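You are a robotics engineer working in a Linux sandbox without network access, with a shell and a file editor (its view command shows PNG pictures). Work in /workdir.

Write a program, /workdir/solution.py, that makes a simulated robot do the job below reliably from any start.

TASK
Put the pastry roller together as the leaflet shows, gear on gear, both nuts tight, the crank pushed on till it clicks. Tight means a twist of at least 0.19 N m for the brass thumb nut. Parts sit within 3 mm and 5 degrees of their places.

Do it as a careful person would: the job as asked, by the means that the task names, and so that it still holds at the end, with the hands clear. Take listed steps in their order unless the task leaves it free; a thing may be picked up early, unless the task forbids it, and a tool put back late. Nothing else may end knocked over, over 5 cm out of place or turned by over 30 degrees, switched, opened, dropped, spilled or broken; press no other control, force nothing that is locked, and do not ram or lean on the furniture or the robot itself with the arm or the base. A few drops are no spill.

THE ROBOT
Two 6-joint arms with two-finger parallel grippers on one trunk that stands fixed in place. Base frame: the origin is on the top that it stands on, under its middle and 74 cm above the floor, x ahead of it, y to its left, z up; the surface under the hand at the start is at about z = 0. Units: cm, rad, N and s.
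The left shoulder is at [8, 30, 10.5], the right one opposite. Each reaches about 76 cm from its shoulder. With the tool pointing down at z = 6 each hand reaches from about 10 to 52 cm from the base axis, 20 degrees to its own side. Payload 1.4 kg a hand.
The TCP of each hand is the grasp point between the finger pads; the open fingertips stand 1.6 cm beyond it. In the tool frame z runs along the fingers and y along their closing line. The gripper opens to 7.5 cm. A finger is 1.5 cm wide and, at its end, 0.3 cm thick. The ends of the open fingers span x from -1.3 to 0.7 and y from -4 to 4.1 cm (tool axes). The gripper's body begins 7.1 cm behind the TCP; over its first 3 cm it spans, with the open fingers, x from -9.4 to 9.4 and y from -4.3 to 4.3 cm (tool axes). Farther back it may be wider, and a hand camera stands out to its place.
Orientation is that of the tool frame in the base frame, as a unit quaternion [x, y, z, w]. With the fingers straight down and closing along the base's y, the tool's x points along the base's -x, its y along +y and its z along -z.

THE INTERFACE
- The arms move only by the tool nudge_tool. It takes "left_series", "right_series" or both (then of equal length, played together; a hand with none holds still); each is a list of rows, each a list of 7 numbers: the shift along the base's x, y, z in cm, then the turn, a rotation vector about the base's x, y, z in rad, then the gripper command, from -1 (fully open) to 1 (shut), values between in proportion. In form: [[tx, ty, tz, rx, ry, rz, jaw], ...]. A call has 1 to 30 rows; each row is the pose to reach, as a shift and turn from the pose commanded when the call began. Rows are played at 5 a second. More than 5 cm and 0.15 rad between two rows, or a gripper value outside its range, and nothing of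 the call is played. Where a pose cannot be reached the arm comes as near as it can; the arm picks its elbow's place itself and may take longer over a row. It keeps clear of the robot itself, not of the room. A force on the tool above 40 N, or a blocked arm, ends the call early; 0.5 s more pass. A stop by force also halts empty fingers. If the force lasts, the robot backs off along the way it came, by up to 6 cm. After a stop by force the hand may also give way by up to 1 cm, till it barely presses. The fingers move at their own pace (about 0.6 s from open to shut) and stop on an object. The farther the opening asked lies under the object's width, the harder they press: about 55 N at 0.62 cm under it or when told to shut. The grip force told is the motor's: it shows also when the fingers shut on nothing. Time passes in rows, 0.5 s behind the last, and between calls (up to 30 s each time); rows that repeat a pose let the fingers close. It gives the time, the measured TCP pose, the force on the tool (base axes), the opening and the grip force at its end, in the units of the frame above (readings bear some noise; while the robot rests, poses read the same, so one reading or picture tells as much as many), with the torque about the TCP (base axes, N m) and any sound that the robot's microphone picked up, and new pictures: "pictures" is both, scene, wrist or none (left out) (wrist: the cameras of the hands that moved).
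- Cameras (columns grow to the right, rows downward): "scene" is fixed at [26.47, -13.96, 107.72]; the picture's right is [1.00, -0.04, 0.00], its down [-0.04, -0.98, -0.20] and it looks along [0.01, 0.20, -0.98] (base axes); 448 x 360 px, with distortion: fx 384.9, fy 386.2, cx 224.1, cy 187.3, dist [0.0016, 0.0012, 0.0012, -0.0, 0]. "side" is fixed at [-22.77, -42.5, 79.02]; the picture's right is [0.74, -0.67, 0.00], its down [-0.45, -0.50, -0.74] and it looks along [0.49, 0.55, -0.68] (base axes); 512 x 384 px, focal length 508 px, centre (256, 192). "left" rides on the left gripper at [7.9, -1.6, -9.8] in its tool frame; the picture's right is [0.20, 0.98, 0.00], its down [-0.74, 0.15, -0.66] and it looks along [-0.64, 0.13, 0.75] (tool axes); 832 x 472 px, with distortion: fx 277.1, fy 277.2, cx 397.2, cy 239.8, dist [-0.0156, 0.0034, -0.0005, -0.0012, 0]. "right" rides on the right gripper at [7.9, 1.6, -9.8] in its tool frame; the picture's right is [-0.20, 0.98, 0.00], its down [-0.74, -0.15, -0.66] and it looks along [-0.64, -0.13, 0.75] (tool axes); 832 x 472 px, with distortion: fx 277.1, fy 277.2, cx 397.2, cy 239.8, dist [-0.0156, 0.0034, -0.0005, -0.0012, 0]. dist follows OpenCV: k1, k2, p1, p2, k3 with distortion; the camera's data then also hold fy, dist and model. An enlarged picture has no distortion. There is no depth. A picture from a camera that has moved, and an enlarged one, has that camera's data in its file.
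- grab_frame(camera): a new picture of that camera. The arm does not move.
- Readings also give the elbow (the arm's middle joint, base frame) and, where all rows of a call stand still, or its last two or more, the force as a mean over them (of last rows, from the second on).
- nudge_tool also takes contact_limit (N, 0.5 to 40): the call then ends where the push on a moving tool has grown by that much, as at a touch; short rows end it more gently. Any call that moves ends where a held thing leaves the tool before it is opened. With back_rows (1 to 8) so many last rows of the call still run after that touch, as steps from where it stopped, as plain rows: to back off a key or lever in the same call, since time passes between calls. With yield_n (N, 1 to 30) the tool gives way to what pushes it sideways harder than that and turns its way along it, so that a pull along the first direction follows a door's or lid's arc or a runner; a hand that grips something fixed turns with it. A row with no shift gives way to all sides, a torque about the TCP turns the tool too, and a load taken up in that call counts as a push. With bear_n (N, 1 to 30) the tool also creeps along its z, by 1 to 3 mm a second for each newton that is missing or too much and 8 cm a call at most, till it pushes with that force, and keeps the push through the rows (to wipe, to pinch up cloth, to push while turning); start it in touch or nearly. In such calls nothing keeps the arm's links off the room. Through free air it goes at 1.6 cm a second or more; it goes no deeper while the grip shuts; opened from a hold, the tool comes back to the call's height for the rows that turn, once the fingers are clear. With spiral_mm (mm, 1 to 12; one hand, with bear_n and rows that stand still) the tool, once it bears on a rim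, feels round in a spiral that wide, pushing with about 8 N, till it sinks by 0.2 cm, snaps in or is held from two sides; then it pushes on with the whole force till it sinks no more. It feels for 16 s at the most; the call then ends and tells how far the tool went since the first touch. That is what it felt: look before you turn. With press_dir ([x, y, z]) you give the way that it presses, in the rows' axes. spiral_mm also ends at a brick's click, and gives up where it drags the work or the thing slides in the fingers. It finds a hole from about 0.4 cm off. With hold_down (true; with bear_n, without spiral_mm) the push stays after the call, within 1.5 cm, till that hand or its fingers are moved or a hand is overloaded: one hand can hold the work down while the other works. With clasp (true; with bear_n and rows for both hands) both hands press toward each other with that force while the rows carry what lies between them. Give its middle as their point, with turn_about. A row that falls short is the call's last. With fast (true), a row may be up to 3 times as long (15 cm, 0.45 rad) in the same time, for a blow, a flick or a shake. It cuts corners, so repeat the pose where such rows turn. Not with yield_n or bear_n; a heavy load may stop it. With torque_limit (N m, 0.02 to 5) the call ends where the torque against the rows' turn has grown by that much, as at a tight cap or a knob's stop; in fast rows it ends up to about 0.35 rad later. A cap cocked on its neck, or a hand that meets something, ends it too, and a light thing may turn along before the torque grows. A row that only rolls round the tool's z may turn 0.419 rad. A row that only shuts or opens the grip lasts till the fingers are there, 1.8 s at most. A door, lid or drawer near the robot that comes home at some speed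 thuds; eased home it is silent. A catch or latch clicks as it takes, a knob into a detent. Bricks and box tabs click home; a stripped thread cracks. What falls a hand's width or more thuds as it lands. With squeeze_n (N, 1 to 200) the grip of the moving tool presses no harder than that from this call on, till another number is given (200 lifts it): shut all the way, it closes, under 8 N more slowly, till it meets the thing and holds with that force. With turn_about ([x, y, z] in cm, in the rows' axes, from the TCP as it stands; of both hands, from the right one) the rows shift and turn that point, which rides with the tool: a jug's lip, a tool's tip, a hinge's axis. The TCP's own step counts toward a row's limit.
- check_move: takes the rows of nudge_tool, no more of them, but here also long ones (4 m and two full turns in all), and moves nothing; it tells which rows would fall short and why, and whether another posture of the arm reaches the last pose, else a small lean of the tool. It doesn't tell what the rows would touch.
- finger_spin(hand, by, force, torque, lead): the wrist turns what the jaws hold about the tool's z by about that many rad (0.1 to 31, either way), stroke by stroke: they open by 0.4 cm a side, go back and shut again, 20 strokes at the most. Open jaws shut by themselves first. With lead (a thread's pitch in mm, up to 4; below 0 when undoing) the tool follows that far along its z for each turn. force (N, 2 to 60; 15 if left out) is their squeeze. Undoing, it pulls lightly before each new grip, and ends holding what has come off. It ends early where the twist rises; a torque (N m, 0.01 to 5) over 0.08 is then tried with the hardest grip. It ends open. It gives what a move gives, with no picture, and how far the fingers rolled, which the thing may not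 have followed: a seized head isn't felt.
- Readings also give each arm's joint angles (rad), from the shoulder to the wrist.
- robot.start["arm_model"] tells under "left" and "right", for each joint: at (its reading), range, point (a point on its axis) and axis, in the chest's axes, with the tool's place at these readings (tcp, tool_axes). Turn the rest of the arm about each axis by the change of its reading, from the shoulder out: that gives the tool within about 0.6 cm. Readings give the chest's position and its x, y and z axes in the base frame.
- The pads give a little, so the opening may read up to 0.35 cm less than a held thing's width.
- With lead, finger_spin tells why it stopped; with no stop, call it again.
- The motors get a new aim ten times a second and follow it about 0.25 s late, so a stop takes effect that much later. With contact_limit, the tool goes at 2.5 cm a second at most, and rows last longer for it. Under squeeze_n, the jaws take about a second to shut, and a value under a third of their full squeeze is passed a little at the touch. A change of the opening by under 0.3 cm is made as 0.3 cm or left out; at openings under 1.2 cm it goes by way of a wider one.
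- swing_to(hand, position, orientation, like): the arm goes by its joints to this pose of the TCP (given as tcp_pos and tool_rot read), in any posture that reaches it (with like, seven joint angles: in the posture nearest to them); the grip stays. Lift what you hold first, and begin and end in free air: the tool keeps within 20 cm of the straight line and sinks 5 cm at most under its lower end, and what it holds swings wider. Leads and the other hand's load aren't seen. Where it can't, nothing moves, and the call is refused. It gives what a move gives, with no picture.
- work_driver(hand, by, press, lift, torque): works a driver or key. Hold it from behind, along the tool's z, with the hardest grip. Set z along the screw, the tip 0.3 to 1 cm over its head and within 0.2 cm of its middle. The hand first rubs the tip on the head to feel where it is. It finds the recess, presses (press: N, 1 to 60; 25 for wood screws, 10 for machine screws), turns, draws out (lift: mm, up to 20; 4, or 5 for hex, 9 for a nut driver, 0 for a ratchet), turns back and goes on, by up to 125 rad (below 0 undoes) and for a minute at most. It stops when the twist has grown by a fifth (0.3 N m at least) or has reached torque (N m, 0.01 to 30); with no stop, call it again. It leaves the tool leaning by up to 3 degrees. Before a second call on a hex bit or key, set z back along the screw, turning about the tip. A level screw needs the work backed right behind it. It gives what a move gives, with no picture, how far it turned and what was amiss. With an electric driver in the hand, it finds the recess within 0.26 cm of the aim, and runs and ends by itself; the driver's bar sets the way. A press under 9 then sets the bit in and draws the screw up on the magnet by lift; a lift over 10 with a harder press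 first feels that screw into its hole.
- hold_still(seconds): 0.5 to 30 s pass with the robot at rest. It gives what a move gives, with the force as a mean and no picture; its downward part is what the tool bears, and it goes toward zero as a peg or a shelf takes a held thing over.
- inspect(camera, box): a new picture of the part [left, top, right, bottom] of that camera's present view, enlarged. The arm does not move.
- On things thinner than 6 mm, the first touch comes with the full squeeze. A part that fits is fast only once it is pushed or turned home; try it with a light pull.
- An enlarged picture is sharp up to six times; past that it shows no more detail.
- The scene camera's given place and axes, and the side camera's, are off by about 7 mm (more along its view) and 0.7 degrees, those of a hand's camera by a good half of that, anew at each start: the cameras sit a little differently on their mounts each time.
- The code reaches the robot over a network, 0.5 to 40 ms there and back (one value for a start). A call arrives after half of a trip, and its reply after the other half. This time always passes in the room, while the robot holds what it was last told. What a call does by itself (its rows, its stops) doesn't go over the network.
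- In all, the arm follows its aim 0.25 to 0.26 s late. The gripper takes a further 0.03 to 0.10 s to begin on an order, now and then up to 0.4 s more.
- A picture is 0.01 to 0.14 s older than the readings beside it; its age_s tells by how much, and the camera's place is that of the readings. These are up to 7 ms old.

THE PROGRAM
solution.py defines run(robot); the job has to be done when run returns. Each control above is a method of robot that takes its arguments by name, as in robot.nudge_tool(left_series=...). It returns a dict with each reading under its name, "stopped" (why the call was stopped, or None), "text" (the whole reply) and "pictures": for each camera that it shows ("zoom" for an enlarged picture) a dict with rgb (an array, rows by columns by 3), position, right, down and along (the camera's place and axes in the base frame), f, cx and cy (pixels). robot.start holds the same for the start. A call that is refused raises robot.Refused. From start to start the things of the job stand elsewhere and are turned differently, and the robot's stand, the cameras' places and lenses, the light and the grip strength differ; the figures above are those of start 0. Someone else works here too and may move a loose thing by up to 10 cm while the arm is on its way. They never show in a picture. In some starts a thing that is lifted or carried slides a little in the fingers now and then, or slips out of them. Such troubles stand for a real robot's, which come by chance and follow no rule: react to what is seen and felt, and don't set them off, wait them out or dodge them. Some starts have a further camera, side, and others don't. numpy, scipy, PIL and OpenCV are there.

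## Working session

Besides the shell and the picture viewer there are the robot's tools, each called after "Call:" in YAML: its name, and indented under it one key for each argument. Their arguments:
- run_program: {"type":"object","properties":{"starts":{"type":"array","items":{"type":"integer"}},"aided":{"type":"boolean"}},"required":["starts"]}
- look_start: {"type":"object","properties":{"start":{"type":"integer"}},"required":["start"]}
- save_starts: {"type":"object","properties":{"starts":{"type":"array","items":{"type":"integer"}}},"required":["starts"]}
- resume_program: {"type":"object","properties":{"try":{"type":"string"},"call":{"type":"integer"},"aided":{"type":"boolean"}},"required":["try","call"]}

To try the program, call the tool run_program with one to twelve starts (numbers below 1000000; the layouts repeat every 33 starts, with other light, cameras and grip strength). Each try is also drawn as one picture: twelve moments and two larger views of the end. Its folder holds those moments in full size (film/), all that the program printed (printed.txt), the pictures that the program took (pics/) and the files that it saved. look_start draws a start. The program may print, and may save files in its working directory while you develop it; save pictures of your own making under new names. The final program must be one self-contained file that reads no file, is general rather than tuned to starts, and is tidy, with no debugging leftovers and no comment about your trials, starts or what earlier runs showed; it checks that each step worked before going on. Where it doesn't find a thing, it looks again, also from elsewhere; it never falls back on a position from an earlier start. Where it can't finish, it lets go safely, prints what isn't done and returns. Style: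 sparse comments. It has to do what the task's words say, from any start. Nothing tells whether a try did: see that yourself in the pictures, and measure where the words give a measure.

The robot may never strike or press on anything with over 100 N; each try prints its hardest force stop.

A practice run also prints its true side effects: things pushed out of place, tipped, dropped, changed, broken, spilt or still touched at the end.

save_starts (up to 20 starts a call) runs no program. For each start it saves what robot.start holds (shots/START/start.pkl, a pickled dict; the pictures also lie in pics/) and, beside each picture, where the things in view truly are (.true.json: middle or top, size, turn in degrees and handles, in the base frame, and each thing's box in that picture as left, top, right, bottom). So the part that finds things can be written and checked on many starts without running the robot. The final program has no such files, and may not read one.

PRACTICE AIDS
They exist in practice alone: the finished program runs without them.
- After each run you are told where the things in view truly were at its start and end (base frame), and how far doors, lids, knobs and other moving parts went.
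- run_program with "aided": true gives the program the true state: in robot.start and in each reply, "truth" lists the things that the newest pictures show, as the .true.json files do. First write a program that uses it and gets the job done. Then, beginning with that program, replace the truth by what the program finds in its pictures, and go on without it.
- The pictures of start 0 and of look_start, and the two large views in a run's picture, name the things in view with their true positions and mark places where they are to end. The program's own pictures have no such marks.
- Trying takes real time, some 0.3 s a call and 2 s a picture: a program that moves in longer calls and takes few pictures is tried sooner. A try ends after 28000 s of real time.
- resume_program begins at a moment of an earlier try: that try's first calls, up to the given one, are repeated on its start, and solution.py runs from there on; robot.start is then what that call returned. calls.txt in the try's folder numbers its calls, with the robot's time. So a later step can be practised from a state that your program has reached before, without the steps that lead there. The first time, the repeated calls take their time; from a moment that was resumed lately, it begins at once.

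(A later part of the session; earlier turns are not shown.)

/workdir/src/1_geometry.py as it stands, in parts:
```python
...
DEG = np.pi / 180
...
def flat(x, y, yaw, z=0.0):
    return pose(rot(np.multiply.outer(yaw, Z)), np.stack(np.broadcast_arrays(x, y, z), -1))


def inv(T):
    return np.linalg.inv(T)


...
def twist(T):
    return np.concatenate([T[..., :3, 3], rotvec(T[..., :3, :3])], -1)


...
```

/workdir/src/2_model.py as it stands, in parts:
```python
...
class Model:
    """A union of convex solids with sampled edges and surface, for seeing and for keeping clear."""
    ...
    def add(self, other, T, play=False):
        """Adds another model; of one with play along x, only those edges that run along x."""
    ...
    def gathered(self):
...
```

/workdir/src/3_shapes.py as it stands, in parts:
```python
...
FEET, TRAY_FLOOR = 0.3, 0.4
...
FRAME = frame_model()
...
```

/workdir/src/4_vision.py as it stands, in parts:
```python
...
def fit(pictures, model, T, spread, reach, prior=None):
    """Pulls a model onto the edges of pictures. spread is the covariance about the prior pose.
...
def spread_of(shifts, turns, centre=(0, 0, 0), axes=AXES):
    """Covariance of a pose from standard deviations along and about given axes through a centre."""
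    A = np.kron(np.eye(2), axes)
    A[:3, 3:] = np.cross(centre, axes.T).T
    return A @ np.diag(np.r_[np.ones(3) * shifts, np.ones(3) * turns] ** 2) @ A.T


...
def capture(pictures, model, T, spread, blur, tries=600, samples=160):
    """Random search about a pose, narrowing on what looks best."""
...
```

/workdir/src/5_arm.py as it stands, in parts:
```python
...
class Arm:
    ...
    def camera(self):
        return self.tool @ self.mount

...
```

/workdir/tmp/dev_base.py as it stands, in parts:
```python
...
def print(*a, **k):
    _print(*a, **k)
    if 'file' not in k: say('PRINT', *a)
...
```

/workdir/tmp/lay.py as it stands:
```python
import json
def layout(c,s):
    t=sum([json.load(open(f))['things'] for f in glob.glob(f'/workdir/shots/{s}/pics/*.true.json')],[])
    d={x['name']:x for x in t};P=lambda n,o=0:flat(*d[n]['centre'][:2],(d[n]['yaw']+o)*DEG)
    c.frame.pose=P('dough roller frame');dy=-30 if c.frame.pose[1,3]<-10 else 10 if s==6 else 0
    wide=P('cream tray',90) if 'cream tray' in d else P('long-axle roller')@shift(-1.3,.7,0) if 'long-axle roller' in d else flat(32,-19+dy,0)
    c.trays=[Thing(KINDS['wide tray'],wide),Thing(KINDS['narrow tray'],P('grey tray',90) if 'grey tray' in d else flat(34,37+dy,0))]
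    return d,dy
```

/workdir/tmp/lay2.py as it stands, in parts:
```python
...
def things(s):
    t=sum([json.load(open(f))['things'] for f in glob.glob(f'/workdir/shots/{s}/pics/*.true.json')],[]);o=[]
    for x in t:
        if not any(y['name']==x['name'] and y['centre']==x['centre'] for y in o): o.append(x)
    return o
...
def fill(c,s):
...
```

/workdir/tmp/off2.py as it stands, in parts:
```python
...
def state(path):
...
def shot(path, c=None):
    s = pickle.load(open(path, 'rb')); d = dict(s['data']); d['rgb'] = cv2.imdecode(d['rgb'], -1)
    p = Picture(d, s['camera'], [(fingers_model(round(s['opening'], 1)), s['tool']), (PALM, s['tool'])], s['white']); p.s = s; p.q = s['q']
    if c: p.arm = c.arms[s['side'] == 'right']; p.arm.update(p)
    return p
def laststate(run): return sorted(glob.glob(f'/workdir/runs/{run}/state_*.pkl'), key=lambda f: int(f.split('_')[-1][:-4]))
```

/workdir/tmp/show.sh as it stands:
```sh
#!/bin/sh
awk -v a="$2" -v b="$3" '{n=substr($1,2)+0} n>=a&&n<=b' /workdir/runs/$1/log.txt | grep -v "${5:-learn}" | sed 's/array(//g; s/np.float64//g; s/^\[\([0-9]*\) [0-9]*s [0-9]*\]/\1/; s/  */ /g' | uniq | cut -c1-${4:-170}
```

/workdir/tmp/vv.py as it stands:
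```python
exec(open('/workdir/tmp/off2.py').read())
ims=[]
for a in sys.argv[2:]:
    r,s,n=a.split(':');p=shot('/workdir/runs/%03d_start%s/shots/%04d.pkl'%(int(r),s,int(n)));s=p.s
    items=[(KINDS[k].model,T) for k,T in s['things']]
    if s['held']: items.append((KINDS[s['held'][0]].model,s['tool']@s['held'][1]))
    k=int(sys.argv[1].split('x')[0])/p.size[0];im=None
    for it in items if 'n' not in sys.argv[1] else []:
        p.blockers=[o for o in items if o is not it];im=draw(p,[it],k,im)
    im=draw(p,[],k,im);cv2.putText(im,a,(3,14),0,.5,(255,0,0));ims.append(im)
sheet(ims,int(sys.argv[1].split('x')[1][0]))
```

Call:
run_program:
  starts: [28,26,31,32,24,13,21,5,7,6,4,9]
  aided: true

```text
start 28: the program ran to its end; ended at 2056 s after 781 calls; force stops 0; side effects: none; picture: runs/032_start28/film.png
truly, at the start (base frame, cm): dough roller frame middle [27.5, 10.0, 7.8], turned -139.0 degrees; brass bearing middle [24.0, 43.4, 1.3], turned -90.0 degrees; brass bearing middle [30.8, 43.4, 1.3], turned -90.0 degrees; spacer block middle [24.0, 37.0, 2.3], turned -90.0 degrees; spacer block middle [30.8, 37.0, 2.3], turned -90.0 degrees; pressure block middle [24.0, 30.6, 1.1], turned -90.0 degrees; pressure block middle [30.8, 30.6, 1.1], turned -90.0 degrees; long-axle roller middle [32.5, -20.5, 2.3], turned 179.0 degrees; short-axle roller middle [25.5, -19.3, 2.3], turned -179.0 degrees; feed table middle [39.9, -10.2, 4.0], turned 74.0 degrees; cheek cap middle [41.5, 43.6, 1.0], turned -90.0 degrees; cheek cap middle [41.5, 37.8, 1.0], turned -90.0 degrees; crank middle [42.2, -28.0, 1.5], turned 0.0 degrees; brass thumb nut middle [38.0, 31.0, 1.2], turned -90.0 degrees; brass thumb nut middle [44.5, 31.0, 1.2],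 turned -90.0 degrees; grey tray middle [34.5, 37.0, 0.6], turned -90.0 degrees
truly, at the end (base frame, cm): dough roller frame middle [21.3, 4.6, 7.8], turned 16.0 degrees; brass bearing middle [28.9, 8.9, 7.1], turned -164.0 degrees; brass bearing middle [12.6, 4.1, 7.1], turned -164.0 degrees; spacer block middle [28.9, 8.9, 9.9], turned -164.0 degrees; spacer block middle [12.6, 4.1, 9.9], turned -164.0 degrees; pressure block middle [28.9, 8.9, 12.5], turned -164.0 degrees; pressure block middle [12.7, 4.1, 12.5], turned -164.0 degrees; long-axle roller middle [21.4, 6.7, 7.4], turned 106.0 degrees; short-axle roller middle [20.2, 6.4, 11.2], turned -73.0 degrees; feed table middle [22.4, 0.7, 5.3], turned 16.0 degrees; cheek cap middle [12.6, 4.1, 13.8], turned -164.0 degrees; cheek cap middle [29.0, 8.8, 13.8], turned -164.0 degrees; crank middle [42.2, -28.0, 1.5], turned 0.0 degrees; brass thumb nut middle [11.9, 6.5, 15.1], turned 163.0 degrees; brass thumb nut middle [12.1, 36.8, 0.8], turned 101.0 degrees; yellow t-shirt middle [21.2, -50.0, 2.2], its own corners (two of the hem, then the upper outer ends) [[16.1, -52.3, 0.3], [21.6, -49.4, 0.2], [24.4, -56.2, 0.1], [16.8, -38.5, 0.2]], the middle of its top edge [25.7, -46.5, 0.2], 22% lying open
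Mishap: test drop.
Mishap: test drop.
Mishap: test drop.
Mishap: test drop.
Mishap: test drop.
Mishap: the nut is not where it was.
Mishap: the nut is not in its place.
Mishap: no hand can bring the nut to its place.
Mishap: the nut could not be turned upright.
Mishap: the fingers did not close on the nut.
Mishap: the nut could not be turned upright.
Mishap: the fingers did not close on the nut.
Stopped: the nut could not be mounted. Not done: nut, crank.

start 26: the program ran to its end; ended at 1802 s after 730 calls; force stops 0; side effects: none; picture: runs/032_start26/film.png
truly, at the start (base frame, cm): dough roller frame middle [30.9, 10.8, 7.8], turned 67.0 degrees; brass bearing middle [24.0, 43.4, 1.3], turned -90.0 degrees; brass bearing middle [30.8, 43.4, 1.3], turned -90.0 degrees; spacer block middle [24.0, 37.0, 2.3], turned -90.0 degrees; spacer block middle [30.8, 37.0, 2.3], turned -90.0 degrees; pressure block middle [24.0, 30.6, 1.1], turned -90.0 degrees; pressure block middle [30.8, 30.6, 1.1], turned -90.0 degrees; long-axle roller middle [29.9, -19.4, 2.3], turned 169.0 degrees; short-axle roller middle [23.3, -17.0, 2.3], turned 170.0 degrees; feed table middle [44.8, -11.6, 4.0], turned -89.0 degrees; cheek cap middle [41.5, 43.6, 1.0], turned -90.0 degrees; cheek cap middle [41.5, 37.8, 1.0], turned -90.0 degrees; crank middle [38.1, -28.5, 1.5], turned -10.0 degrees; brass thumb nut middle [38.0, 31.0, 1.2], turned -90.0 degrees; brass thumb nut middle [44.5, 31.0, 1.2], turned -90.0 degrees; grey tray middle [34.5, 37.0, 0.6], turned -90.0 degrees
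truly, at the end (base frame, cm): dough roller frame middle [30.9, 10.8, 7.8], turned 67.0 degrees; brass bearing middle [32.4, 19.4, 7.1], turned -113.0 degrees; brass bearing middle [25.7, 3.7, 7.1], turned -113.0 degrees; spacer block middle [32.4, 19.4, 9.9], turned 67.0 degrees; spacer block middle [25.7, 3.7, 9.9], turned -113.0 degrees; pressure block middle [32.4, 19.4, 12.5], turned -114.0 degrees; pressure block middle [25.7, 3.8, 12.5], turned -113.0 degrees; long-axle roller middle [29.3, 12.1, 7.4], turned -23.0 degrees; short-axle roller middle [28.8, 11.0, 11.2], turned 157.0 degrees; feed table middle [34.6, 9.2, 5.3], turned -113.0 degrees; cheek cap middle [32.4, 19.4, 13.8], turned -113.0 degrees; cheek cap middle [25.7, 3.8, 13.8], turned -113.0 degrees; crank middle [34.6, 24.6, 5.2], turned -54.0 degrees; brass thumb nut middle [23.4, 4.8, 15.1], turned -165.0 degrees; brass thumb nut middle [30.1, 20.4, 15.1], turned -107.0 degrees; yellow t-shirt middle [21.2, -50.0, 2.2], its own corners (two of the hem, then the upper outer ends) [[16.1, -52.3, 0.3], [21.6, -49.4, 0.2], [24.4, -56.2, 0.1], [16.8, -38.5, 0.2]], the middle of its top edge [25.7, -46.5, 0.2], 22% lying open
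Mishap: test drop.
Mishap: test drop.
Mishap: the short roller sits badly in the fingers.
Mishap: test drop.
Mishap: test drop.
Mishap: test drop.
The pastry roller is put together.

start 31: the program ran to its end; ended at 2232 s after 894 calls; force stops 0; side effects: none; picture: runs/032_start31/film.png
truly, at the start (base frame, cm): dough roller frame middle [31.4, 8.4, 7.8], turned 96.0 degrees; brass bearing middle [23.1, 43.6, 1.3], turned -94.0 degrees; brass bearing middle [29.8, 43.2, 1.3], turned -94.0 degrees; spacer block middle [22.7, 37.2, 2.3], turned -94.0 degrees; spacer block middle [29.5, 36.8, 2.3], turned -94.0 degrees; pressure block middle [22.3, 30.8, 1.1], turned -94.0 degrees; pressure block middle [29.1, 30.4, 1.1], turned -94.0 degrees; long-axle roller middle [30.9, -19.4, 2.3], turned -177.0 degrees; short-axle roller middle [23.8, -18.6, 2.3], turned -176.0 degrees; feed table middle [40.5, -9.8, 4.2], turned 155.0 degrees; cheek cap middle [40.5, 42.7, 1.0], turned -94.0 degrees; cheek cap middle [40.2, 36.9, 1.0], turned -94.0 degrees; crank middle [41.0, -26.3, 1.5], turned 3.0 degrees; brass thumb nut middle [36.3, 30.3, 1.2], turned -94.0 degrees; brass thumb nut middle [42.7, 29.9, 1.2], turned -94.0 degrees; grey tray middle [33.1, 36.5, 0.6], turned -94.0 degrees
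truly, at the end (base frame, cm): dough roller frame middle [29.4, 10.3, 7.8], turned 58.0 degrees; brass bearing middle [23.2, 4.1, 7.1], turned -121.0 degrees; brass bearing middle [32.1, 18.6, 7.1], turned -121.0 degrees; spacer block middle [32.1, 18.5, 9.9], turned 58.0 degrees; spacer block middle [23.2, 4.0, 9.9], turned -122.0 degrees; pressure block middle [32.1, 18.6, 12.5], turned -122.0 degrees; pressure block middle [23.2, 4.1, 12.5], turned -122.0 degrees; long-axle roller middle [28.0, 11.8, 7.4], turned -31.0 degrees; short-axle roller middle [27.4, 10.8, 11.2], turned -32.0 degrees; feed table middle [32.8, 8.2, 5.3], turned -122.0 degrees; cheek cap middle [23.2, 4.0, 13.8], turned -122.0 degrees; cheek cap middle [32.1, 18.5, 13.8], turned -122.0 degrees; crank middle [35.0, 23.5, 5.2], turned 149.0 degrees; brass thumb nut middle [21.1, 5.4, 15.1], turned -143.0 degrees; brass thumb nut middle [30.0, 19.9, 15.1], turned 54.0 degrees; yellow t-shirt middle [21.2, -50.0, 2.2], its own corners (two of the hem, then the upper outer ends) [[16.1, -52.3, 0.3], [21.6, -49.4, 0.2], [24.4, -56.2, 0.1], [16.8, -38.5, 0.2]], the middle of its top edge [25.7, -46.5, 0.2], 22% lying open
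Mishap: test drop.
Mishap: test drop.
Mishap: test drop.
Mishap: test drop.
Mishap: test drop.
Mishap: test drop.
Mishap: the nut is not in its place.
The pastry roller is put together.

start 32: the program ran to its end; ended at 2061 s after 832 calls; force stops 0; side effects: none; picture: runs/032_start32/film.png
truly, at the start (base frame, cm): dough roller frame middle [33.6, 12.7, 7.8], turned 21.0 degrees; brass bearing middle [23.6, 44.6, 1.3], turned -93.0 degrees; brass bearing middle [30.4, 44.2, 1.3], turned -93.0 degrees; spacer block middle [23.2, 38.2, 2.3], turned -93.0 degrees; spacer block middle [30.0, 37.8, 2.3], turned -93.0 degrees; pressure block middle [22.8, 31.8, 1.1], turned -93.0 degrees; pressure block middle [29.6, 31.4, 1.1], turned -93.0 degrees; long-axle roller middle [31.4, -20.6, 2.3], turned 180.0 degrees; short-axle roller middle [24.4, -19.5, 2.3], turned -179.0 degrees; feed table middle [42.3, -9.6, 4.0], turned -89.0 degrees; cheek cap middle [41.0, 43.8, 1.0], turned -93.0 degrees; cheek cap middle [40.7, 38.0, 1.0], turned -93.0 degrees; crank middle [41.2, -28.0, 1.5], turned 0.0 degrees; brass thumb nut middle [36.8, 31.4, 1.2], turned -93.0 degrees; brass thumb nut middle [43.3, 31.0, 1.2], turned -93.0 degrees; grey tray middle [33.7, 37.6, 0.6], turned -93.0 degrees
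truly, at the end (base frame, cm): dough roller frame middle [27.1, 9.5, 7.8], turned 28.0 degrees; brass bearing middle [33.6, 15.3, 7.1], turned -152.0 degrees; brass bearing middle [18.6, 7.2, 7.1], turned 28.0 degrees; spacer block middle [33.6, 15.3, 9.9], turned 28.0 degrees; spacer block middle [18.6, 7.2, 9.9], turned -152.0 degrees; pressure block middle [33.6, 15.3, 12.5], turned -151.0 degrees; pressure block middle [18.6, 7.3, 12.5], turned 28.0 degrees; long-axle roller middle [26.6, 11.6, 7.4], turned -62.0 degrees; short-axle roller middle [25.7, 11.1, 11.2], turned 118.0 degrees; feed table middle [29.0, 6.0, 5.3], turned -152.0 degrees; cheek cap middle [33.6, 15.4, 13.8], turned -152.0 degrees; cheek cap middle [18.6, 7.2, 13.8], turned -152.0 degrees; crank middle [38.6, 17.9, 5.2], turned -62.0 degrees; brass thumb nut middle [17.5, 9.5, 15.1], turned 76.0 degrees; brass thumb nut middle [32.4, 17.5, 15.1], turned -123.0 degrees; yellow t-shirt middle [21.2, -50.0, 2.2], its own corners (two of the hem, then the upper outer ends) [[16.1, -52.3, 0.3], [21.6, -49.4, 0.2], [24.4, -56.2, 0.1], [16.8, -38.5, 0.2]], the middle of its top edge [25.7, -46.5, 0.2], 22% lying open
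Mishap: test drop.
Mishap: the long roller is not where it was.
Mishap: test drop.
Mishap: test drop.
Mishap: test drop.
Mishap: test drop.
Mishap: the nut did not get tight.
Mishap: the nut did not get tight.
Mishap: the nut did not get tight.
The pastry roller is put together.

start 24: the program ran to its end; ended at 313 s after 78 calls; force stops 0; side effects: none; picture: runs/032_start24/film.png
truly, at the start (base frame, cm): dough roller frame middle [29.4, 9.9, 7.8], turned 179.0 degrees; brass bearing middle [24.0, 43.4, 1.3], turned -90.0 degrees; brass bearing middle [30.8, 43.4, 1.3], turned -90.0 degrees; spacer block middle [24.0, 37.0, 2.3], turned -90.0 degrees; spacer block middle [30.8, 37.0, 2.3], turned -90.0 degrees; pressure block middle [24.0, 30.6, 1.1], turned -90.0 degrees; pressure block middle [30.8, 30.6, 1.1], turned -90.0 degrees; long-axle roller middle [30.9, -19.0, 2.3], turned 173.0 degrees; short-axle roller middle [24.0, -17.1, 2.3], turned 175.0 degrees; feed table middle [44.2, -16.1, 4.2], turned 89.0 degrees; cheek cap middle [41.5, 43.6, 1.0], turned -90.0 degrees; cheek cap middle [41.5, 37.8, 1.0], turned -90.0 degrees; crank middle [39.8, -27.4, 1.5], turned -6.0 degrees; brass thumb nut middle [38.0, 31.0, 1.2], turned -90.0 degrees; brass thumb nut middle [44.5, 31.0, 1.2], turned -90.0 degrees; grey tray middle [34.5, 37.0, 0.6], turned -90.0 degrees
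truly, at the end (base frame, cm): dough roller frame middle [29.4, 9.9, 7.8], turned 179.0 degrees; brass bearing middle [24.0, 43.4, 1.3], turned -90.0 degrees; brass bearing middle [30.8, 43.4, 1.3], turned -90.0 degrees; spacer block middle [24.0, 37.0, 2.3], turned -90.0 degrees; spacer block middle [30.8, 37.0, 2.3], turned -90.0 degrees; pressure block middle [24.0, 30.6, 1.1], turned -90.0 degrees; pressure block middle [30.8, 30.6, 1.1], turned -90.0 degrees; long-axle roller middle [30.9, -19.0, 2.3], turned 173.0 degrees; short-axle roller middle [24.0, -17.1, 2.3], turned 175.0 degrees; feed table middle [44.2, -16.1, 4.2], turned 89.0 degrees; cheek cap middle [41.5, 43.6, 1.0], turned -90.0 degrees; cheek cap middle [41.5, 37.8, 1.0], turned -90.0 degrees; crank middle [39.8, -27.4, 1.5], turned -6.0 degrees; brass thumb nut middle [38.0, 31.0, 1.2], turned -90.0 degrees; brass thumb nut middle [44.5, 31.0, 1.2], turned -90.0 degrees; yellow t-shirt middle [21.2, -50.0, 2.2], its own corners (two of the hem, then the upper outer ends) [[16.1, -52.3, 0.3], [21.6, -49.4, 0.2], [24.4, -56.2, 0.1], [16.8, -38.5, 0.2]], the middle of its top edge [25.7, -46.5, 0.2], 22% lying open
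Stopped: not found: bearing, bearing. Not done: feed table, bearing, bearing, long roller, spacer, spacer, short roller, pressure block, pressure block, cap, cap, nut, nut, crank.

start 13: the program ran to its end; ended at 1905 s after 751 calls; force stops 0; side effects: none; picture: runs/032_start13/film.png
truly, at the start (base frame, cm): dough roller frame middle [35.5, 15.4, 7.8], turned -5.0 degrees; brass bearing middle [22.4, 43.4, 1.3], turned -90.0 degrees; brass bearing middle [29.2, 43.4, 1.3], turned -90.0 degrees; spacer block middle [22.4, 37.0, 2.3], turned -90.0 degrees; spacer block middle [29.2, 37.0, 2.3], turned -90.0 degrees; pressure block middle [22.4, 30.6, 1.1], turned -90.0 degrees; pressure block middle [29.2, 30.6, 1.1], turned -90.0 degrees; long-axle roller middle [29.5, -20.0, 2.3], turned 171.0 degrees; short-axle roller middle [22.8, -17.7, 2.3], turned 172.0 degrees; feed table middle [41.1, -14.2, 4.2], turned -120.0 degrees; cheek cap middle [39.9, 43.7, 1.0], turned -90.0 degrees; cheek cap middle [39.9, 37.9, 1.0], turned -90.0 degrees; crank middle [37.9, -28.8, 1.5], turned -9.0 degrees; brass thumb nut middle [36.4, 31.0, 1.2], turned -90.0 degrees; brass thumb nut middle [42.9, 31.1, 1.2], turned -90.0 degrees; grey tray middle [32.9, 37.0, 0.6], turned -90.0 degrees
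truly, at the end (base frame, cm): dough roller frame middle [25.3, 9.0, 7.8], turned 31.0 degrees; brass bearing middle [16.9, 6.3, 7.1], turned -149.0 degrees; brass bearing middle [31.5, 15.1, 7.1], turned -149.0 degrees; spacer block middle [31.5, 15.0, 9.9], turned 31.0 degrees; spacer block middle [16.9, 6.3, 9.9], turned -149.0 degrees; pressure block middle [31.5, 15.0, 12.5], turned -149.0 degrees; pressure block middle [16.9, 6.3, 12.5], turned -149.0 degrees; long-axle roller middle [24.7, 11.0, 7.4], turned -59.0 degrees; short-axle roller middle [23.7, 10.3, 11.2], turned -59.0 degrees; feed table middle [27.4, 5.6, 5.3], turned -149.0 degrees; cheek cap middle [31.5, 15.1, 13.8], turned -149.0 degrees; cheek cap middle [16.9, 6.3, 13.8], turned -149.0 degrees; crank middle [36.4, 17.9, 5.2], turned -59.0 degrees; brass thumb nut middle [30.2, 17.2, 15.1], turned -148.0 degrees; brass thumb nut middle [15.7, 8.5, 15.1], turned -141.0 degrees; yellow t-shirt middle [21.2, -50.0, 2.2], its own corners (two of the hem, then the upper outer ends) [[16.1, -52.3, 0.3], [21.6, -49.4, 0.2], [24.4, -56.2, 0.1], [16.8, -38.5, 0.2]], the middle of its top edge [25.7, -46.5, 0.2], 22% lying open
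Mishap: the long roller is not where it was.
Mishap: test drop.
Mishap: test drop.
Mishap: test drop.
Mishap: test drop.
Mishap: the cap slipped from the fingers.
Mishap: test drop.
The pastry roller is put together.

start 21: the program ran to its end; ended at 2485 s after 986 calls; force stops 0; side effects: none; picture: runs/032_start21/film.png
truly, at the start (base frame, cm): dough roller frame middle [33.3, 9.5, 7.8], turned 157.0 degrees; brass bearing middle [23.7, 43.3, 1.3], turned -95.0 degrees; brass bearing middle [30.5, 42.8, 1.3], turned -95.0 degrees; spacer block middle [23.2, 36.9, 2.3], turned -95.0 degrees; spacer block middle [29.9, 36.4, 2.3], turned -95.0 degrees; pressure block middle [22.6, 30.6, 1.1], turned -95.0 degrees; pressure block middle [29.4, 30.0, 1.1], turned -95.0 degrees; long-axle roller middle [29.1, -18.1, 2.3], turned -179.0 degrees; short-axle roller middle [22.1, -17.0, 2.3], turned -180.0 degrees; feed table middle [39.5, -12.4, 4.2], turned -89.0 degrees; cheek cap middle [41.1, 42.1, 1.0], turned -95.0 degrees; cheek cap middle [40.7, 36.3, 1.0], turned -95.0 degrees; crank middle [38.9, -25.4, 1.5], turned 1.0 degrees; brass thumb nut middle [36.6, 29.8, 1.2], turned -95.0 degrees; brass thumb nut middle [43.1, 29.3, 1.2], turned -95.0 degrees; grey tray middle [33.6, 36.1, 0.6], turned -95.0 degrees
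truly, at the end (base frame, cm): dough roller frame middle [31.1, 10.1, 7.8], turned 72.0 degrees; brass bearing middle [31.8, 18.7, 7.1], turned -108.0 degrees; brass bearing middle [26.5, 2.6, 7.1], turned -108.0 degrees; spacer block middle [31.8, 18.8, 9.9], turned -108.0 degrees; spacer block middle [26.6, 2.6, 9.9], turned 72.0 degrees; pressure block middle [31.8, 18.8, 12.5], turned -108.0 degrees; pressure block middle [26.5, 2.6, 12.5], turned 72.0 degrees; long-axle roller middle [29.3, 11.2, 7.4], turned -18.0 degrees; short-axle roller middle [29.1, 10.0, 11.2], turned -18.0 degrees; feed table middle [34.9, 8.9, 5.3], turned -108.0 degrees; cheek cap middle [26.5, 2.7, 13.8], turned -108.0 degrees; cheek cap middle [31.8, 18.7, 13.8], turned -108.0 degrees; crank middle [33.5, 24.2, 5.2], turned 162.0 degrees; brass thumb nut middle [29.4, 19.6, 15.1], turned -49.0 degrees; brass thumb nut middle [24.2, 3.4, 15.1], turned 147.0 degrees; yellow t-shirt middle [21.2, -50.0, 2.1], its own corners (two of the hem, then the upper outer ends) [[16.1, -52.3, 0.3], [21.6, -49.4, 0.2], [24.4, -56.2, 0.1], [16.8, -38.5, 0.1]], the middle of its top edge [25.8, -46.5, 0.2], 22% lying open
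Mishap: the bearing slipped from the fingers.
Mishap: test drop.
Mishap: test drop.
Mishap: no hand can bring the spacer to its place.
Mishap: test drop.
Mishap: test drop.
Mishap: test drop.
Mishap: test drop.
The pastry roller is put together.

start 5: the program ran to its end; ended at 1577 s after 625 calls; force stops 0; side effects: none; picture: runs/032_start5/film.png
truly, at the start (base frame, cm): dough roller frame middle [27.8, -20.5, 7.8], turned -38.0 degrees; brass bearing middle [23.8, 14.4, 1.3], turned -92.0 degrees; brass bearing middle [30.6, 14.1, 1.3], turned -92.0 degrees; spacer block middle [23.5, 8.0, 2.3], turned -92.0 degrees; spacer block middle [30.3, 7.7, 2.3], turned -92.0 degrees; pressure block middle [23.2, 1.6, 1.1], turned -92.0 degrees; pressure block middle [30.0, 1.4, 1.1], turned -92.0 degrees; long-axle roller middle [31.4, -52.0, 2.3], turned -176.0 degrees; short-axle roller middle [24.3, -51.3, 2.3], turned -177.0 degrees; feed table middle [41.5, -45.9, 4.2], turned -86.0 degrees; cheek cap middle [41.3, 13.9, 1.0], turned -92.0 degrees; cheek cap middle [41.0, 8.1, 1.0], turned -92.0 degrees; crank middle [41.6, -58.9, 1.5], turned 4.0 degrees; brass thumb nut middle [37.2, 1.4, 1.2], turned -92.0 degrees; brass thumb nut middle [43.7, 1.2, 1.2], turned -92.0 degrees; roller leaflet middle [60.2, -19.4, 13.3], turned -90.0 degrees
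truly, at the end (base frame, cm): dough roller frame middle [26.3, -23.3, 7.8], turned -55.0 degrees; brass bearing middle [23.0, -15.1, 7.1], turned -55.0 degrees; brass bearing middle [32.7, -29.1, 7.1], turned -55.0 degrees; spacer block middle [32.7, -29.1, 9.9], turned -55.0 degrees; spacer block middle [23.0, -15.1, 9.9], turned -55.0 degrees; pressure block middle [32.8, -29.0, 12.5], turned -55.0 degrees; pressure block middle [23.1, -15.1, 12.5], turned -55.0 degrees; long-axle roller middle [28.2, -22.6, 7.4], turned -145.0 degrees; short-axle roller middle [27.7, -21.7, 11.2], turned 35.0 degrees; feed table middle [23.0, -25.5, 5.3], turned -55.0 degrees; cheek cap middle [32.8, -29.1, 13.8], turned 125.0 degrees; cheek cap middle [23.1, -15.1, 13.8], turned -55.0 degrees; crank middle [36.2, -33.6, 5.2], turned 35.0 degrees; brass thumb nut middle [25.1, -13.7, 15.1], turned -170.0 degrees; brass thumb nut middle [34.8, -27.7, 15.1], turned -168.0 degrees; cream tray middle [33.3, -51.9, 0.6], turned -86.0 degrees
Mishap: test drop.
Mishap: test drop.
Mishap: test drop.
Mishap: the crank slipped from the fingers.
Mishap: the right arm did not get through: it is held back.
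The pastry roller is put together.

start 7: the program ran to its end; ended at 2113 s after 834 calls; force stops 0; side effects: none; picture: runs/032_start7/film.png
truly, at the start (base frame, cm): dough roller frame middle [30.1, -17.3, 7.8], turned 153.0 degrees; brass bearing middle [23.5, 13.5, 1.3], turned -92.0 degrees; brass bearing middle [30.3, 13.3, 1.3], turned -92.0 degrees; spacer block middle [23.3, 7.1, 2.3], turned -92.0 degrees; spacer block middle [30.1, 6.9, 2.3], turned -92.0 degrees; pressure block middle [23.1, 0.7, 1.1], turned -92.0 degrees; pressure block middle [29.9, 0.5, 1.1], turned -92.0 degrees; long-axle roller middle [29.0, -48.7, 2.3], turned 175.0 degrees; short-axle roller middle [22.2, -46.9, 2.3], turned 174.0 degrees; feed table middle [40.0, -44.2, 4.2], turned -95.0 degrees; cheek cap middle [41.0, 13.2, 1.0], turned -92.0 degrees; cheek cap middle [40.8, 7.4, 1.0], turned -92.0 degrees; crank middle [38.0, -57.1, 1.5], turned -5.0 degrees; brass thumb nut middle [37.1, 0.7, 1.2], turned -92.0 degrees; brass thumb nut middle [43.6, 0.5, 1.2], turned -92.0 degrees; cream tray middle [31.0, -48.9, 0.6], turned -95.0 degrees
truly, at the end (base frame, cm): dough roller frame middle [33.8, -17.8, 7.8], turned 122.0 degrees; brass bearing middle [36.6, -26.1, 7.1], turned 122.0 degrees; brass bearing middle [27.7, -11.7, 7.1], turned 122.0 degrees; spacer block middle [36.7, -26.1, 9.9], turned -58.0 degrees; spacer block middle [27.7, -11.7, 9.9], turned -58.0 degrees; pressure block middle [36.7, -26.1, 12.5], turned -58.0 degrees; pressure block middle [27.6, -11.6, 12.5], turned -58.0 degrees; long-axle roller middle [31.8, -18.2, 7.4], turned 32.0 degrees; short-axle roller middle [32.5, -19.4, 11.2], turned 32.0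 degrees; feed table middle [37.5, -16.6, 5.3], turned -57.0 degrees; cheek cap middle [27.7, -11.6, 13.8], turned -58.0 degrees; cheek cap middle [36.6, -26.1, 13.8], turned -58.0 degrees; crank middle [24.6, -6.7, 5.2], turned -148.0 degrees; brass thumb nut middle [34.5, -27.4, 15.1], turned -138.0 degrees; brass thumb nut middle [25.5, -13.0, 15.1], turned 146.0 degrees; cream tray middle [30.9, -48.9, 0.6], turned -95.0 degrees
Mishap: test drop.
Mishap: test drop.
Mishap: no hand can bring the bearing to its place.
Mishap: test drop.
Mishap: test drop.
Mishap: test drop.
Mishap: test drop.
Mishap: test drop.
Mishap: test drop.
The pastry roller is put together.

start 6: the program ran to its end; ended at 1410 s after 570 calls; force stops 0; side effects: none; picture: runs/032_start6/film.png
truly, at the start (base frame, cm): dough roller frame middle [35.9, 18.8, 7.8], turned 19.0 degrees; brass bearing middle [24.0, 53.4, 1.3], turned -90.0 degrees; brass bearing middle [30.8, 53.4, 1.3], turned -90.0 degrees; spacer block middle [24.0, 47.0, 2.3], turned -90.0 degrees; spacer block middle [30.8, 47.0, 2.3], turned -90.0 degrees; pressure block middle [24.0, 40.6, 1.1], turned -90.0 degrees; pressure block middle [30.8, 40.6, 1.1], turned -90.0 degrees; long-axle roller middle [30.9, -11.9, 2.3], turned -176.0 degrees; short-axle roller middle [23.8, -11.2, 2.3], turned -175.0 degrees; feed table middle [42.4, -3.3, 4.2], turned -104.0 degrees; cheek cap middle [41.5, 53.6, 1.0], turned -90.0 degrees; cheek cap middle [41.5, 47.8, 1.0], turned -90.0 degrees; crank middle [41.1, -18.6, 1.5], turned 4.0 degrees; brass thumb nut middle [38.0, 41.0, 1.2], turned -90.0 degrees; brass thumb nut middle [44.5, 41.0, 1.2], turned -90.0 degrees; cream tray middle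 [32.9, -11.7, 0.6], turned -86.0 degrees
truly, at the end (base frame, cm): dough roller frame middle [31.8, 19.4, 7.8], turned 56.0 degrees; brass bearing middle [34.8, 27.6, 7.1], turned -123.0 degrees; brass bearing middle [25.4, 13.4, 7.1], turned -123.0 degrees; spacer block middle [25.4, 13.4, 9.9], turned -123.0 degrees; spacer block middle [34.8, 27.6, 9.9], turned -123.0 degrees; pressure block middle [25.4, 13.4, 12.5], turned -124.0 degrees; pressure block middle [34.8, 27.6, 12.5], turned -124.0 degrees; long-axle roller middle [30.4, 21.0, 7.4], turned -34.0 degrees; short-axle roller middle [29.8, 20.1, 11.2], turned -33.0 degrees; feed table middle [35.1, 17.3, 5.3], turned -124.0 degrees; cheek cap middle [34.8, 27.6, 13.8], turned -124.0 degrees; cheek cap middle [25.4, 13.4, 13.8], turned -124.0 degrees; crank middle [38.0, 32.3, 5.2], turned -34.0 degrees; brass thumb nut middle [32.7, 29.0, 15.1], turned -86.0 degrees; brass thumb nut middle [23.3, 14.9, 15.1], turned -99.0 degrees; yellow t-shirt middle [21.2, -40.0, 2.2], its own corners (two of the hem, then the upper outer ends) [[16.1, -42.3, 0.3], [21.6, -39.4, 0.2], [24.4, -46.2, 0.1], [16.8, -28.5, 0.2]], the middle of its top edge [25.7, -36.5, 0.2], 22% lying open
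Mishap: the bearing slipped from the fingers.
Mishap: test drop.
The pastry roller is put together.

start 4: the program ran to its end; ended at 2020 s after 788 calls; force stops 0; side effects: none; picture: runs/032_start4/film.png
truly, at the start (base frame, cm): dough roller frame middle [25.6, 9.0, 7.8], turned -123.0 degrees; brass bearing middle [22.8, 42.5, 1.3], turned -90.0 degrees; brass bearing middle [29.6, 42.4, 1.3], turned -90.0 degrees; spacer block middle [22.8, 36.1, 2.3], turned -90.0 degrees; spacer block middle [29.6, 36.0, 2.3], turned -90.0 degrees; pressure block middle [22.7, 29.7, 1.1], turned -90.0 degrees; pressure block middle [29.5, 29.6, 1.1], turned -90.0 degrees; long-axle roller middle [29.6, -19.7, 2.3], turned 177.0 degrees; short-axle roller middle [22.6, -18.3, 2.3], turned 179.0 degrees; feed table middle [39.3, -15.5, 4.2], turned -81.0 degrees; cheek cap middle [40.3, 42.5, 1.0], turned -90.0 degrees; cheek cap middle [40.3, 36.7, 1.0], turned -90.0 degrees; crank middle [39.0, -27.5, 1.5], turned -2.0 degrees; brass thumb nut middle [36.7, 30.0, 1.2], turned -90.0 degrees; brass thumb nut middle [43.2, 29.9, 1.2], turned -90.0 degrees; grey tray middle [33.3, 36.0, 0.6], turned -90.0 degrees
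truly, at the end (base frame, cm): dough roller frame middle [26.7, 9.3, 7.8], turned 32.0 degrees; brass bearing middle [18.4, 6.5, 7.1], turned -148.0 degrees; brass bearing middle [32.9, 15.5, 7.1], turned -148.0 degrees; spacer block middle [32.8, 15.5, 9.9], turned 32.0 degrees; spacer block middle [18.4, 6.5, 9.9], turned -148.0 degrees; pressure block middle [18.3, 6.6, 12.5], turned -148.0 degrees; pressure block middle [32.8, 15.5, 12.5], turned -148.0 degrees; long-axle roller middle [26.1, 11.3, 7.4], turned -58.0 degrees; short-axle roller middle [25.3, 10.7, 11.2], turned -58.0 degrees; feed table middle [28.8, 5.9, 5.3], turned -148.0 degrees; cheek cap middle [32.8, 15.5, 13.8], turned -148.0 degrees; cheek cap middle [18.4, 6.5, 13.8], turned -148.0 degrees; crank middle [37.7, 18.5, 5.2], turned -59.0 degrees; brass thumb nut middle [31.5, 17.6, 15.1], turned 58.0 degrees; brass thumb nut middle [17.1, 8.7, 15.1], turned -140.0 degrees; yellow t-shirt middle [21.2, -50.0, 2.2], its own corners (two of the hem, then the upper outer ends) [[16.1, -52.3, 0.3], [21.6, -49.4, 0.2], [24.4, -56.2, 0.1], [16.8, -38.5, 0.2]], the middle of its top edge [25.7, -46.5, 0.2], 22% lying open
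Mishap: test drop.
Mishap: test drop.
Mishap: test drop.
Mishap: test drop.
Mishap: test drop.
Mishap: test drop.
The pastry roller is put together.

start 9: the program ran to its end; ended at 2105 s after 853 calls; force stops 0; side effects: none; picture: runs/032_start9/film.png
truly, at the start (base frame, cm): dough roller frame middle [31.4, 8.7, 7.8], turned 141.0 degrees; brass bearing middle [23.5, 44.2, 1.3], turned -94.0 degrees; brass bearing middle [30.3, 43.8, 1.3], turned -94.0 degrees; spacer block middle [23.1, 37.8, 2.3], turned -94.0 degrees; spacer block middle [29.9, 37.4, 2.3], turned -94.0 degrees; pressure block middle [22.7, 31.4, 1.1], turned -94.0 degrees; pressure block middle [29.5, 31.0, 1.1], turned -94.0 degrees; long-axle roller middle [31.3, -21.3, 2.3], turned 180.0 degrees; short-axle roller middle [24.3, -20.4, 2.3], turned -177.0 degrees; feed table middle [41.8, -19.6, 4.2], turned 20.0 degrees; cheek cap middle [41.0, 43.2, 1.0], turned -94.0 degrees; cheek cap middle [40.6, 37.4, 1.0], turned -94.0 degrees; crank middle [41.3, -28.4, 1.5], turned 2.0 degrees; brass thumb nut middle [36.7, 30.9, 1.2], turned -94.0 degrees; brass thumb nut middle [43.2, 30.5, 1.2], turned -94.0 degrees; grey tray middle [33.6, 37.1, 0.6], turned -94.0 degrees
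truly, at the end (base frame, cm): dough roller frame middle [25.0, 6.9, 7.8], turned 42.0 degrees; brass bearing middle [17.3, 2.6, 7.1], turned -138.0 degrees; brass bearing middle [29.9, 14.1, 7.1], turned -138.0 degrees; spacer block middle [30.0, 14.1, 9.9], turned 42.0 degrees; spacer block middle [17.3, 2.6, 9.9], turned -138.0 degrees; pressure block middle [17.3, 2.6, 12.5], turned 42.0 degrees; pressure block middle [30.0, 14.1, 12.5], turned -138.0 degrees; long-axle roller middle [24.1, 8.7, 7.4], turned -48.0 degrees; short-axle roller middle [23.4, 8.1, 11.2], turned -48.0 degrees; feed table middle [27.7, 4.0, 5.3], turned 42.0 degrees; cheek cap middle [29.9, 14.1, 13.8], turned -138.0 degrees; cheek cap middle [17.3, 2.7, 13.8], turned -137.0 degrees; crank middle [34.1, 18.0, 5.2], turned 133.0 degrees; brass thumb nut middle [15.7, 4.5, 15.1], turned -139.0 degrees; brass thumb nut middle [28.3, 15.9, 15.1], turned 62.0 degrees; yellow t-shirt middle [21.2, -50.0, 2.2], its own corners (two of the hem, then the upper outer ends) [[16.1, -52.3, 0.3], [21.6, -49.4, 0.2], [24.4, -56.2, 0.1], [16.8, -38.5, 0.2]], the middle of its top edge [25.7, -46.5, 0.2], 22% lying open
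Mishap: test drop.
Mishap: the feed table slipped from the fingers.
Mishap: test drop.
Mishap: test drop.
Mishap: test drop.
Mishap: no hand can bring the pressure block to its place.
Mishap: test drop.
Mishap: test drop.
Mishap: the nut slipped from the fingers.
The pastry roller is put together.
```

```bash
cd /workdir; tmp/show.sh 032_start24 0 100 200; ls runs/032_start24/shots | tr '\n' ' '; cat tmp/c11.py
```

```text
57 tray [([33.98, 36.66, 0.22]), (1.14)), ([26.8 , 58.6 , 0.47]), (1.13))]
57 found cap [([41.59, 42.81, -0.24]), [ 0., -0., 1.]), 1.03)]
57 found cap [([40.53, 36.42, 0.95]), [-0., 0., 1.]), 0.98)]
57 found pressure block [([22.87, 30.03, 0.76]), [-0., -0., 1.]), 0.95)]
57 found pressure block [([29.91, 29.78, 0.42]), [-0., -0., 1.]), 0.81)]
57 found spacer [([23.08, 36.47, 2.07]), [-0., 0., 1.]), 0.95)]
57 found spacer [([30.35, 36.54, 1.65]), [ 0., -0., 1.]), 0.81)]
57 found bearing [([30.12, 42.53, 1.09]), [-0., -0., 1.]), 0.95)]
57 found nut [([37.55, 30.01, 0.09]), [0., 0., 1.]), 1.21)]
57 found nut [([43.99, 29.66, 0.42]), [0., 0., 1.]), 1.12)]
61 found pressure block [([30.43, 30.44, 1.35]), [-0., -0., 1.]), 0.86)]
61 found spacer [([30.55, 36.8 , 2.19]), [-0., 0., 1.]), 0.94)]
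61 found bearing [([30.46, 43.18, 1.69]), [ 0., -0., 1.]), 0.77)]
66 found pressure block [([30.83, 30.64, 1.11]), [0., 0., 1.]), 0.85)]
66 found bearing [([30.47, 43.05, 1.67]), [-0., 0., 1.]), 0.73)]
71 found bearing [([23.6 , 43.03, 1.86]), [-0., 0., 1.]), 0.77)]
71 PRINT Stopped: not found: bearing, bearing. Not done: feed table, bearing, bearing, long roller, spacer, spacer, short roller, pressure block, pressure block, cap, cap, nut, nut, crank.
0006.pkl 0008.pkl 0010.pkl 0013.pkl 0016.pkl 0018.pkl 0020.pkl 0023.pkl 0027.pkl 0030.pkl 0033.pkl 0036.pkl 0041.pkl 0044.pkl 0046.pkl 0049.pkl 0052.pkl 0055.pkl 0057.pkl 0059.pkl 0061.pkl 0063.pkl 0066.pkl 0069.pkl 0071.pkl exec(open('/workdir/tmp/t12.py').read().split("if __name__")[0]);exec(open('/workdir/tmp/lay2.py').read())
D={**pickle.load(open('tmp/k0.pkl','rb')),**pickle.load(open('tmp/k1.pkl','rb'))}
LINES=[]
def say(*a):
    if a[0]=='rollers': LINES.append(a[1].round(2))
for run in [r for r in sorted(D) if r[:3] in sys.argv[2:] or r in sys.argv[2:]][int(sys.argv[1])::2]:
    d=D[run];st=laststate(run)[0];c=state(st);n=int(st.split('_')[-1][:-4]);s=int(run.split('start')[1])
    if None in [f and 1 for f in d['fing'].values()]: 
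        for a in c.arms: d['fing'][a.side]=d['fing'][a.side] or (inv(a.mount),weight_of(np.eye(6)*1e4,.04,.3*DEG))
    for a in c.arms:
        f=d['fing'][a.side];a.finger_sighting=(f[0]@shift(-.12,0,0),f[1])
        a.sightings=[(o[2],o[3],weight_of(o[4],.04,.12*DEG)) for o in d['obs'] if o[0]==a.side and o[1]=='frame'][:7]
    c.calibrate();c.calibrate();c.parts,c.trays=[],[]
    files=[f for f in sorted(glob.glob(f'runs/{run}/shots/*.pkl')) if int(f[-8:-4])<=n]
    first=int(re.search(r'\[(\d+) \S+ \S+\] tray',open(f'runs/{run}/log.txt').read())[1])
    k=sum(int(f[-8:-4])<=first for f in files)-2
    P=[shot(f,c) for f in files];over=[p for p in P if p.size[0]==832 and p.f[0]<300][:6];rest=P[k:];T=things(s%33)+sum([tl(p.s) for p in P],[]);del P
    def view(region,count,near=30):
        g=[p for p in rest if p.inside(p.project(apply(inv(p.camera),np.r_[region.mean(1),0][None])),60)[0]][:count]
        for p in g: rest.remove(p)
        LINES.append('V');c.last=g or c.last;return g
    c.view=view;LINES.clear()
    try: c.find_parts(over)
    except Failed as e: print(e)
    for p in c.last: p.cache={};p.arm=None;p.hand=[];p.explained=[]
    pickle.dump(([p.__dict__ for p in c.last],[(p.kind.name,p.pose) for p in c.parts+c.trays],[x for x in T if x['name']=='feed table'][0]),open(f'tmp/wide_{run}.pkl','wb'))
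    it=iter([c.last,[],[]]);c.view=lambda *a:next(it);c.tell_rollers_apart()
    e=[min(norm(np.array(x['centre'])-p.centre) for x in T if x['name']==TN[p.kind.name]) for p in c.parts]
    print(run,LINES[-1],' '.join('%s%.2f%s'%(p.kind.name[:2],p.score,'(%.1f)'%x if x>.45 else '') for p,x in zip(c.parts,e)),flush=True)
```

```bash
cd /workdir; python tmp/vv.py 500x3n 32:24:23 32:24:27 32:24:30 32:24:33 32:24:36 32:24:55 32:24:57 32:24:59 32:24:61
```

```text
(no output)
```

View /workdir/tmp/a.png

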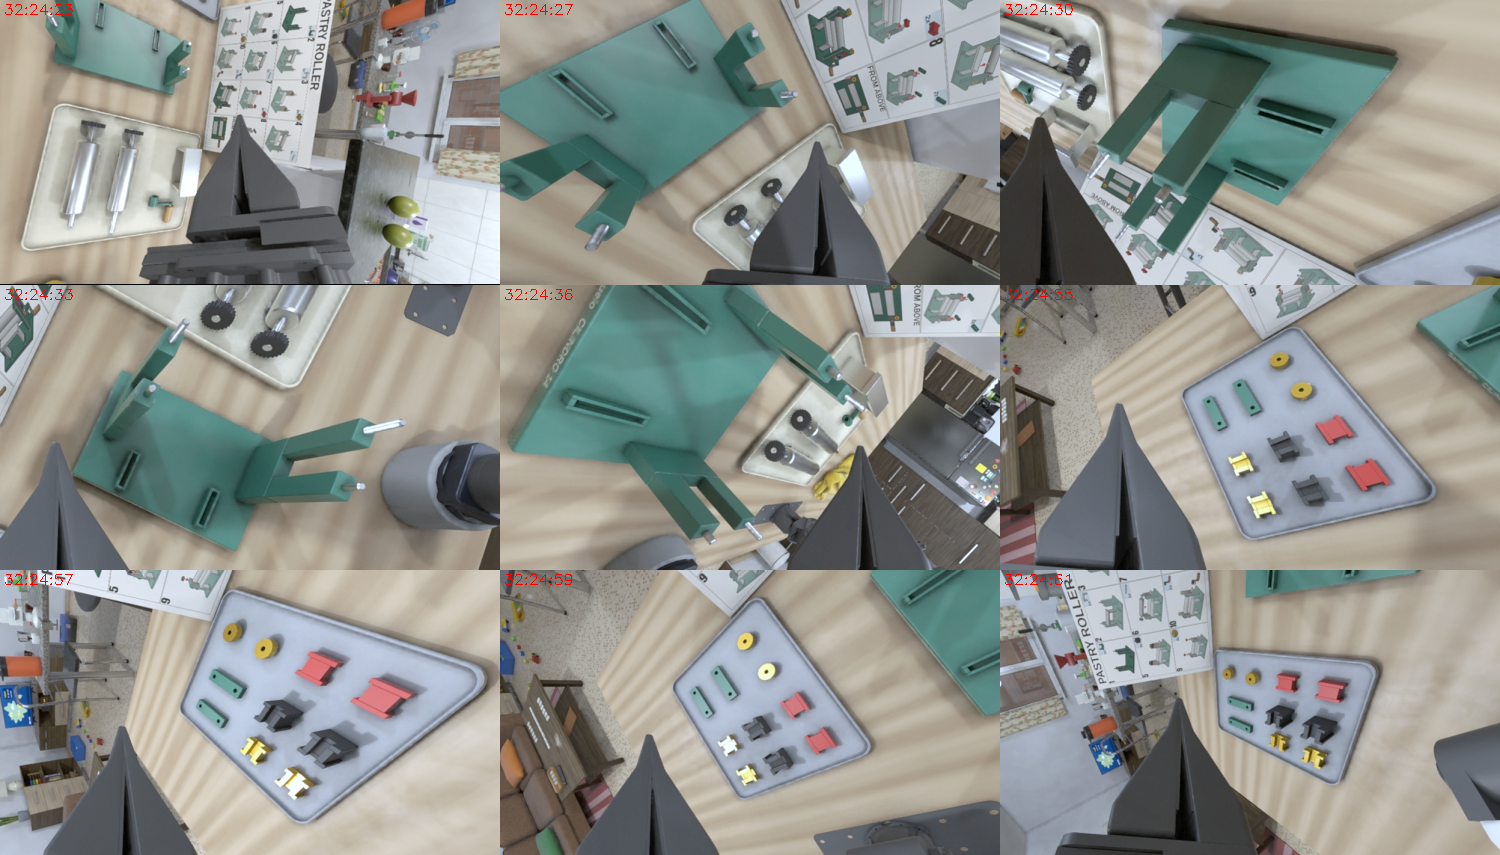

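```bash
cd /workdir/tmp; cat > q2.py <<'E'
exec(open('/workdir/tmp/off2.py').read()); exec(open('/workdir/tmp/lay2.py').read())
run=sys.argv[1];s=int(run.split('start')[1])%33
c=state(laststate('026_start0')[0]);fill(c,s)
F=[x for x in things(s) if 'frame' in x['name']][0];F=flat(*F['centre'][:2],F['yaw']*DEG,FEET)
W=Model(0.2).add(FRAME,F)
for p in c.parts: W.add(p.model,p.pose)
W.gathered()
for f in sorted(glob.glob(f'/workdir/runs/{run}/shots/*.pkl'))[:int(sys.argv[2])]:
    p=shot(f);sp=spread_of(0.5,2*DEG,p.camera[:3,3])
    T=capture([p],W,np.eye(4),sp,0.7,600,400)
    for r in (.5,.3): T,_,fo=fit([p],W,T,4*sp,r)
    E=inv(p.s['tool'])@inv(T)@p.s['tool']
    print(f[-8:-4],p.s['side'][0],p.q.round(2),round(fo,2),(twist(E)*[1,1,1,57,57,57]).round(1))
E
python q2.py 032_start24 40
```

```text
0006 l [ 0.78 -0.71  0.31  1.4  -0.18  0.52] 0.0 [0. 0. 0. 0. 0. 0.]
0008 l [ 0.77 -0.71  0.31  1.4  -0.17  0.52] 0.64 [-1.7  0.6  0.2 -1.3 -5.3 -3.7]
0010 l [-0.18 -0.53  0.06  1.44  0.52  1.21] 0.33 [-0.1  0.4  0.8 -0.5 -3.9 -7.4]
0013 l [-0.63 -0.19 -0.21  1.21 -0.32 -1.26] 0.51 [-0.1 -1.6  0.   3.8  0.7 -3.6]
0016 r [-0.86 -0.94  0.43  1.33 -0.04 -0.73] 0.0 [ 0.  0.  0.  0.  0. -0.]
0018 r [-0.88 -0.94  0.43  1.33 -0.02 -0.74] 0.14 [ 0.5 -0.4 -1.1  1.5 -0.8 -0.4]
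0020 r [ 0.37 -0.94  0.54  1.42 -0.66 -0.66] 0.43 [-0.7 -0.6 -0.2  0.9 -1.5 -0.1]
0023 r [ 0.4   0.02 -0.43  1.26  0.42  1.6 ] 0.46 [-0.3 -0.1  0.1 -1.9 -0.1 -2.5]
0027 l [-1.09  0.24 -0.15  1.22  0.65  1.34] 0.44 [-0.1  0.1  0.2  0.4  0.4 -0.3]
0030 l [-1.19 -0.86  0.75  0.86 -0.03 -0.64] 0.43 [-0.8  0.1  0.2 -0.3 -0.6 -1.1]
0033 l [ 0.11  0.14 -0.03  1.26 -0.71 -1.71] 0.46 [ 0.1 -0.   0.1  0.1  0.4 -0.1]
0036 l [-0.37 -0.47  0.6   0.7  -0.49  1.88] 0.43 [ 0.1  0.2  0.1  0.1  0.1 -0.2]
0041 r [ 1.29  0.51 -0.5   1.08 -0.6  -1.76] 0.59 [ 0.1 -0.1 -0.1 -0.3 -0.5 -0.3]
0044 r [ 0.96 -0.07  0.09  1.02  0.7   0.09] 0.56 [-0.1 -0.1 -0.1 -0.2  0.1 -0.1]
0046 r [ 1.36  0.57 -0.83  1.32 -0.12  1.14] 0.57 [-0.1 -0.2 -0.1  0.   0.4 -0.1]
0049 r [ 0.64 -0.64  0.79  0.4   0.51 -1.93] 0.6 [ 0.1  0.1 -0.   0.1  0.2  0. ]
0052 r [ 0.98 -0.26  0.41  0.73 -0.09  1.91] 0.53 [-0.  -0.  -0.  -0.1  0.1 -0.2]
0055 l [ 1.16 -0.46  0.15  1.2  -0.9  -1.41] 0.59 [ 0.2  0.1 -0.3  1.  -0.2  0.3]
0057 l [ 1.1  -0.9   0.43  1.37 -0.92 -0.72] 0.14 [-1.1 -0.6  0.3 -0.5 -0.1 -2.3]
0059 l [ 0.01 -0.44 -0.15  1.44  0.28 -1.88] 0.65 [ 0.3  0.2 -0.2  0.1  0.   0.4]
0061 l [-0.6  -0.96  0.35  1.29  0.33 -1.44] 0.66 [-0.4 -0.3  0.8 -0.4 -0.7 -1.1]
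0063 l [ 0.73 -0.22  0.28  1.28 -0.43 -1.85] 0.59 [ 0.   0.  -0.1  0.2 -0.1  0.1]
0066 l [ 0.93 -0.59  0.1   1.37 -0.16  1.64] 0.6 [-0.1  0.1 -0.3 -0.9  0.5  0.6]
0069 l [ 1.16 -0.7   0.64  1.38 -0.86 -1.93] 0.54 [ 0.2 -0.3  0.4  1.4 -0.  -0.6]
0071 l [ 0.53 -0.27  0.46  1.31 -0.92 -1.84] 0.46 [0.2 0.  0.  0.3 0.  0.2]
```

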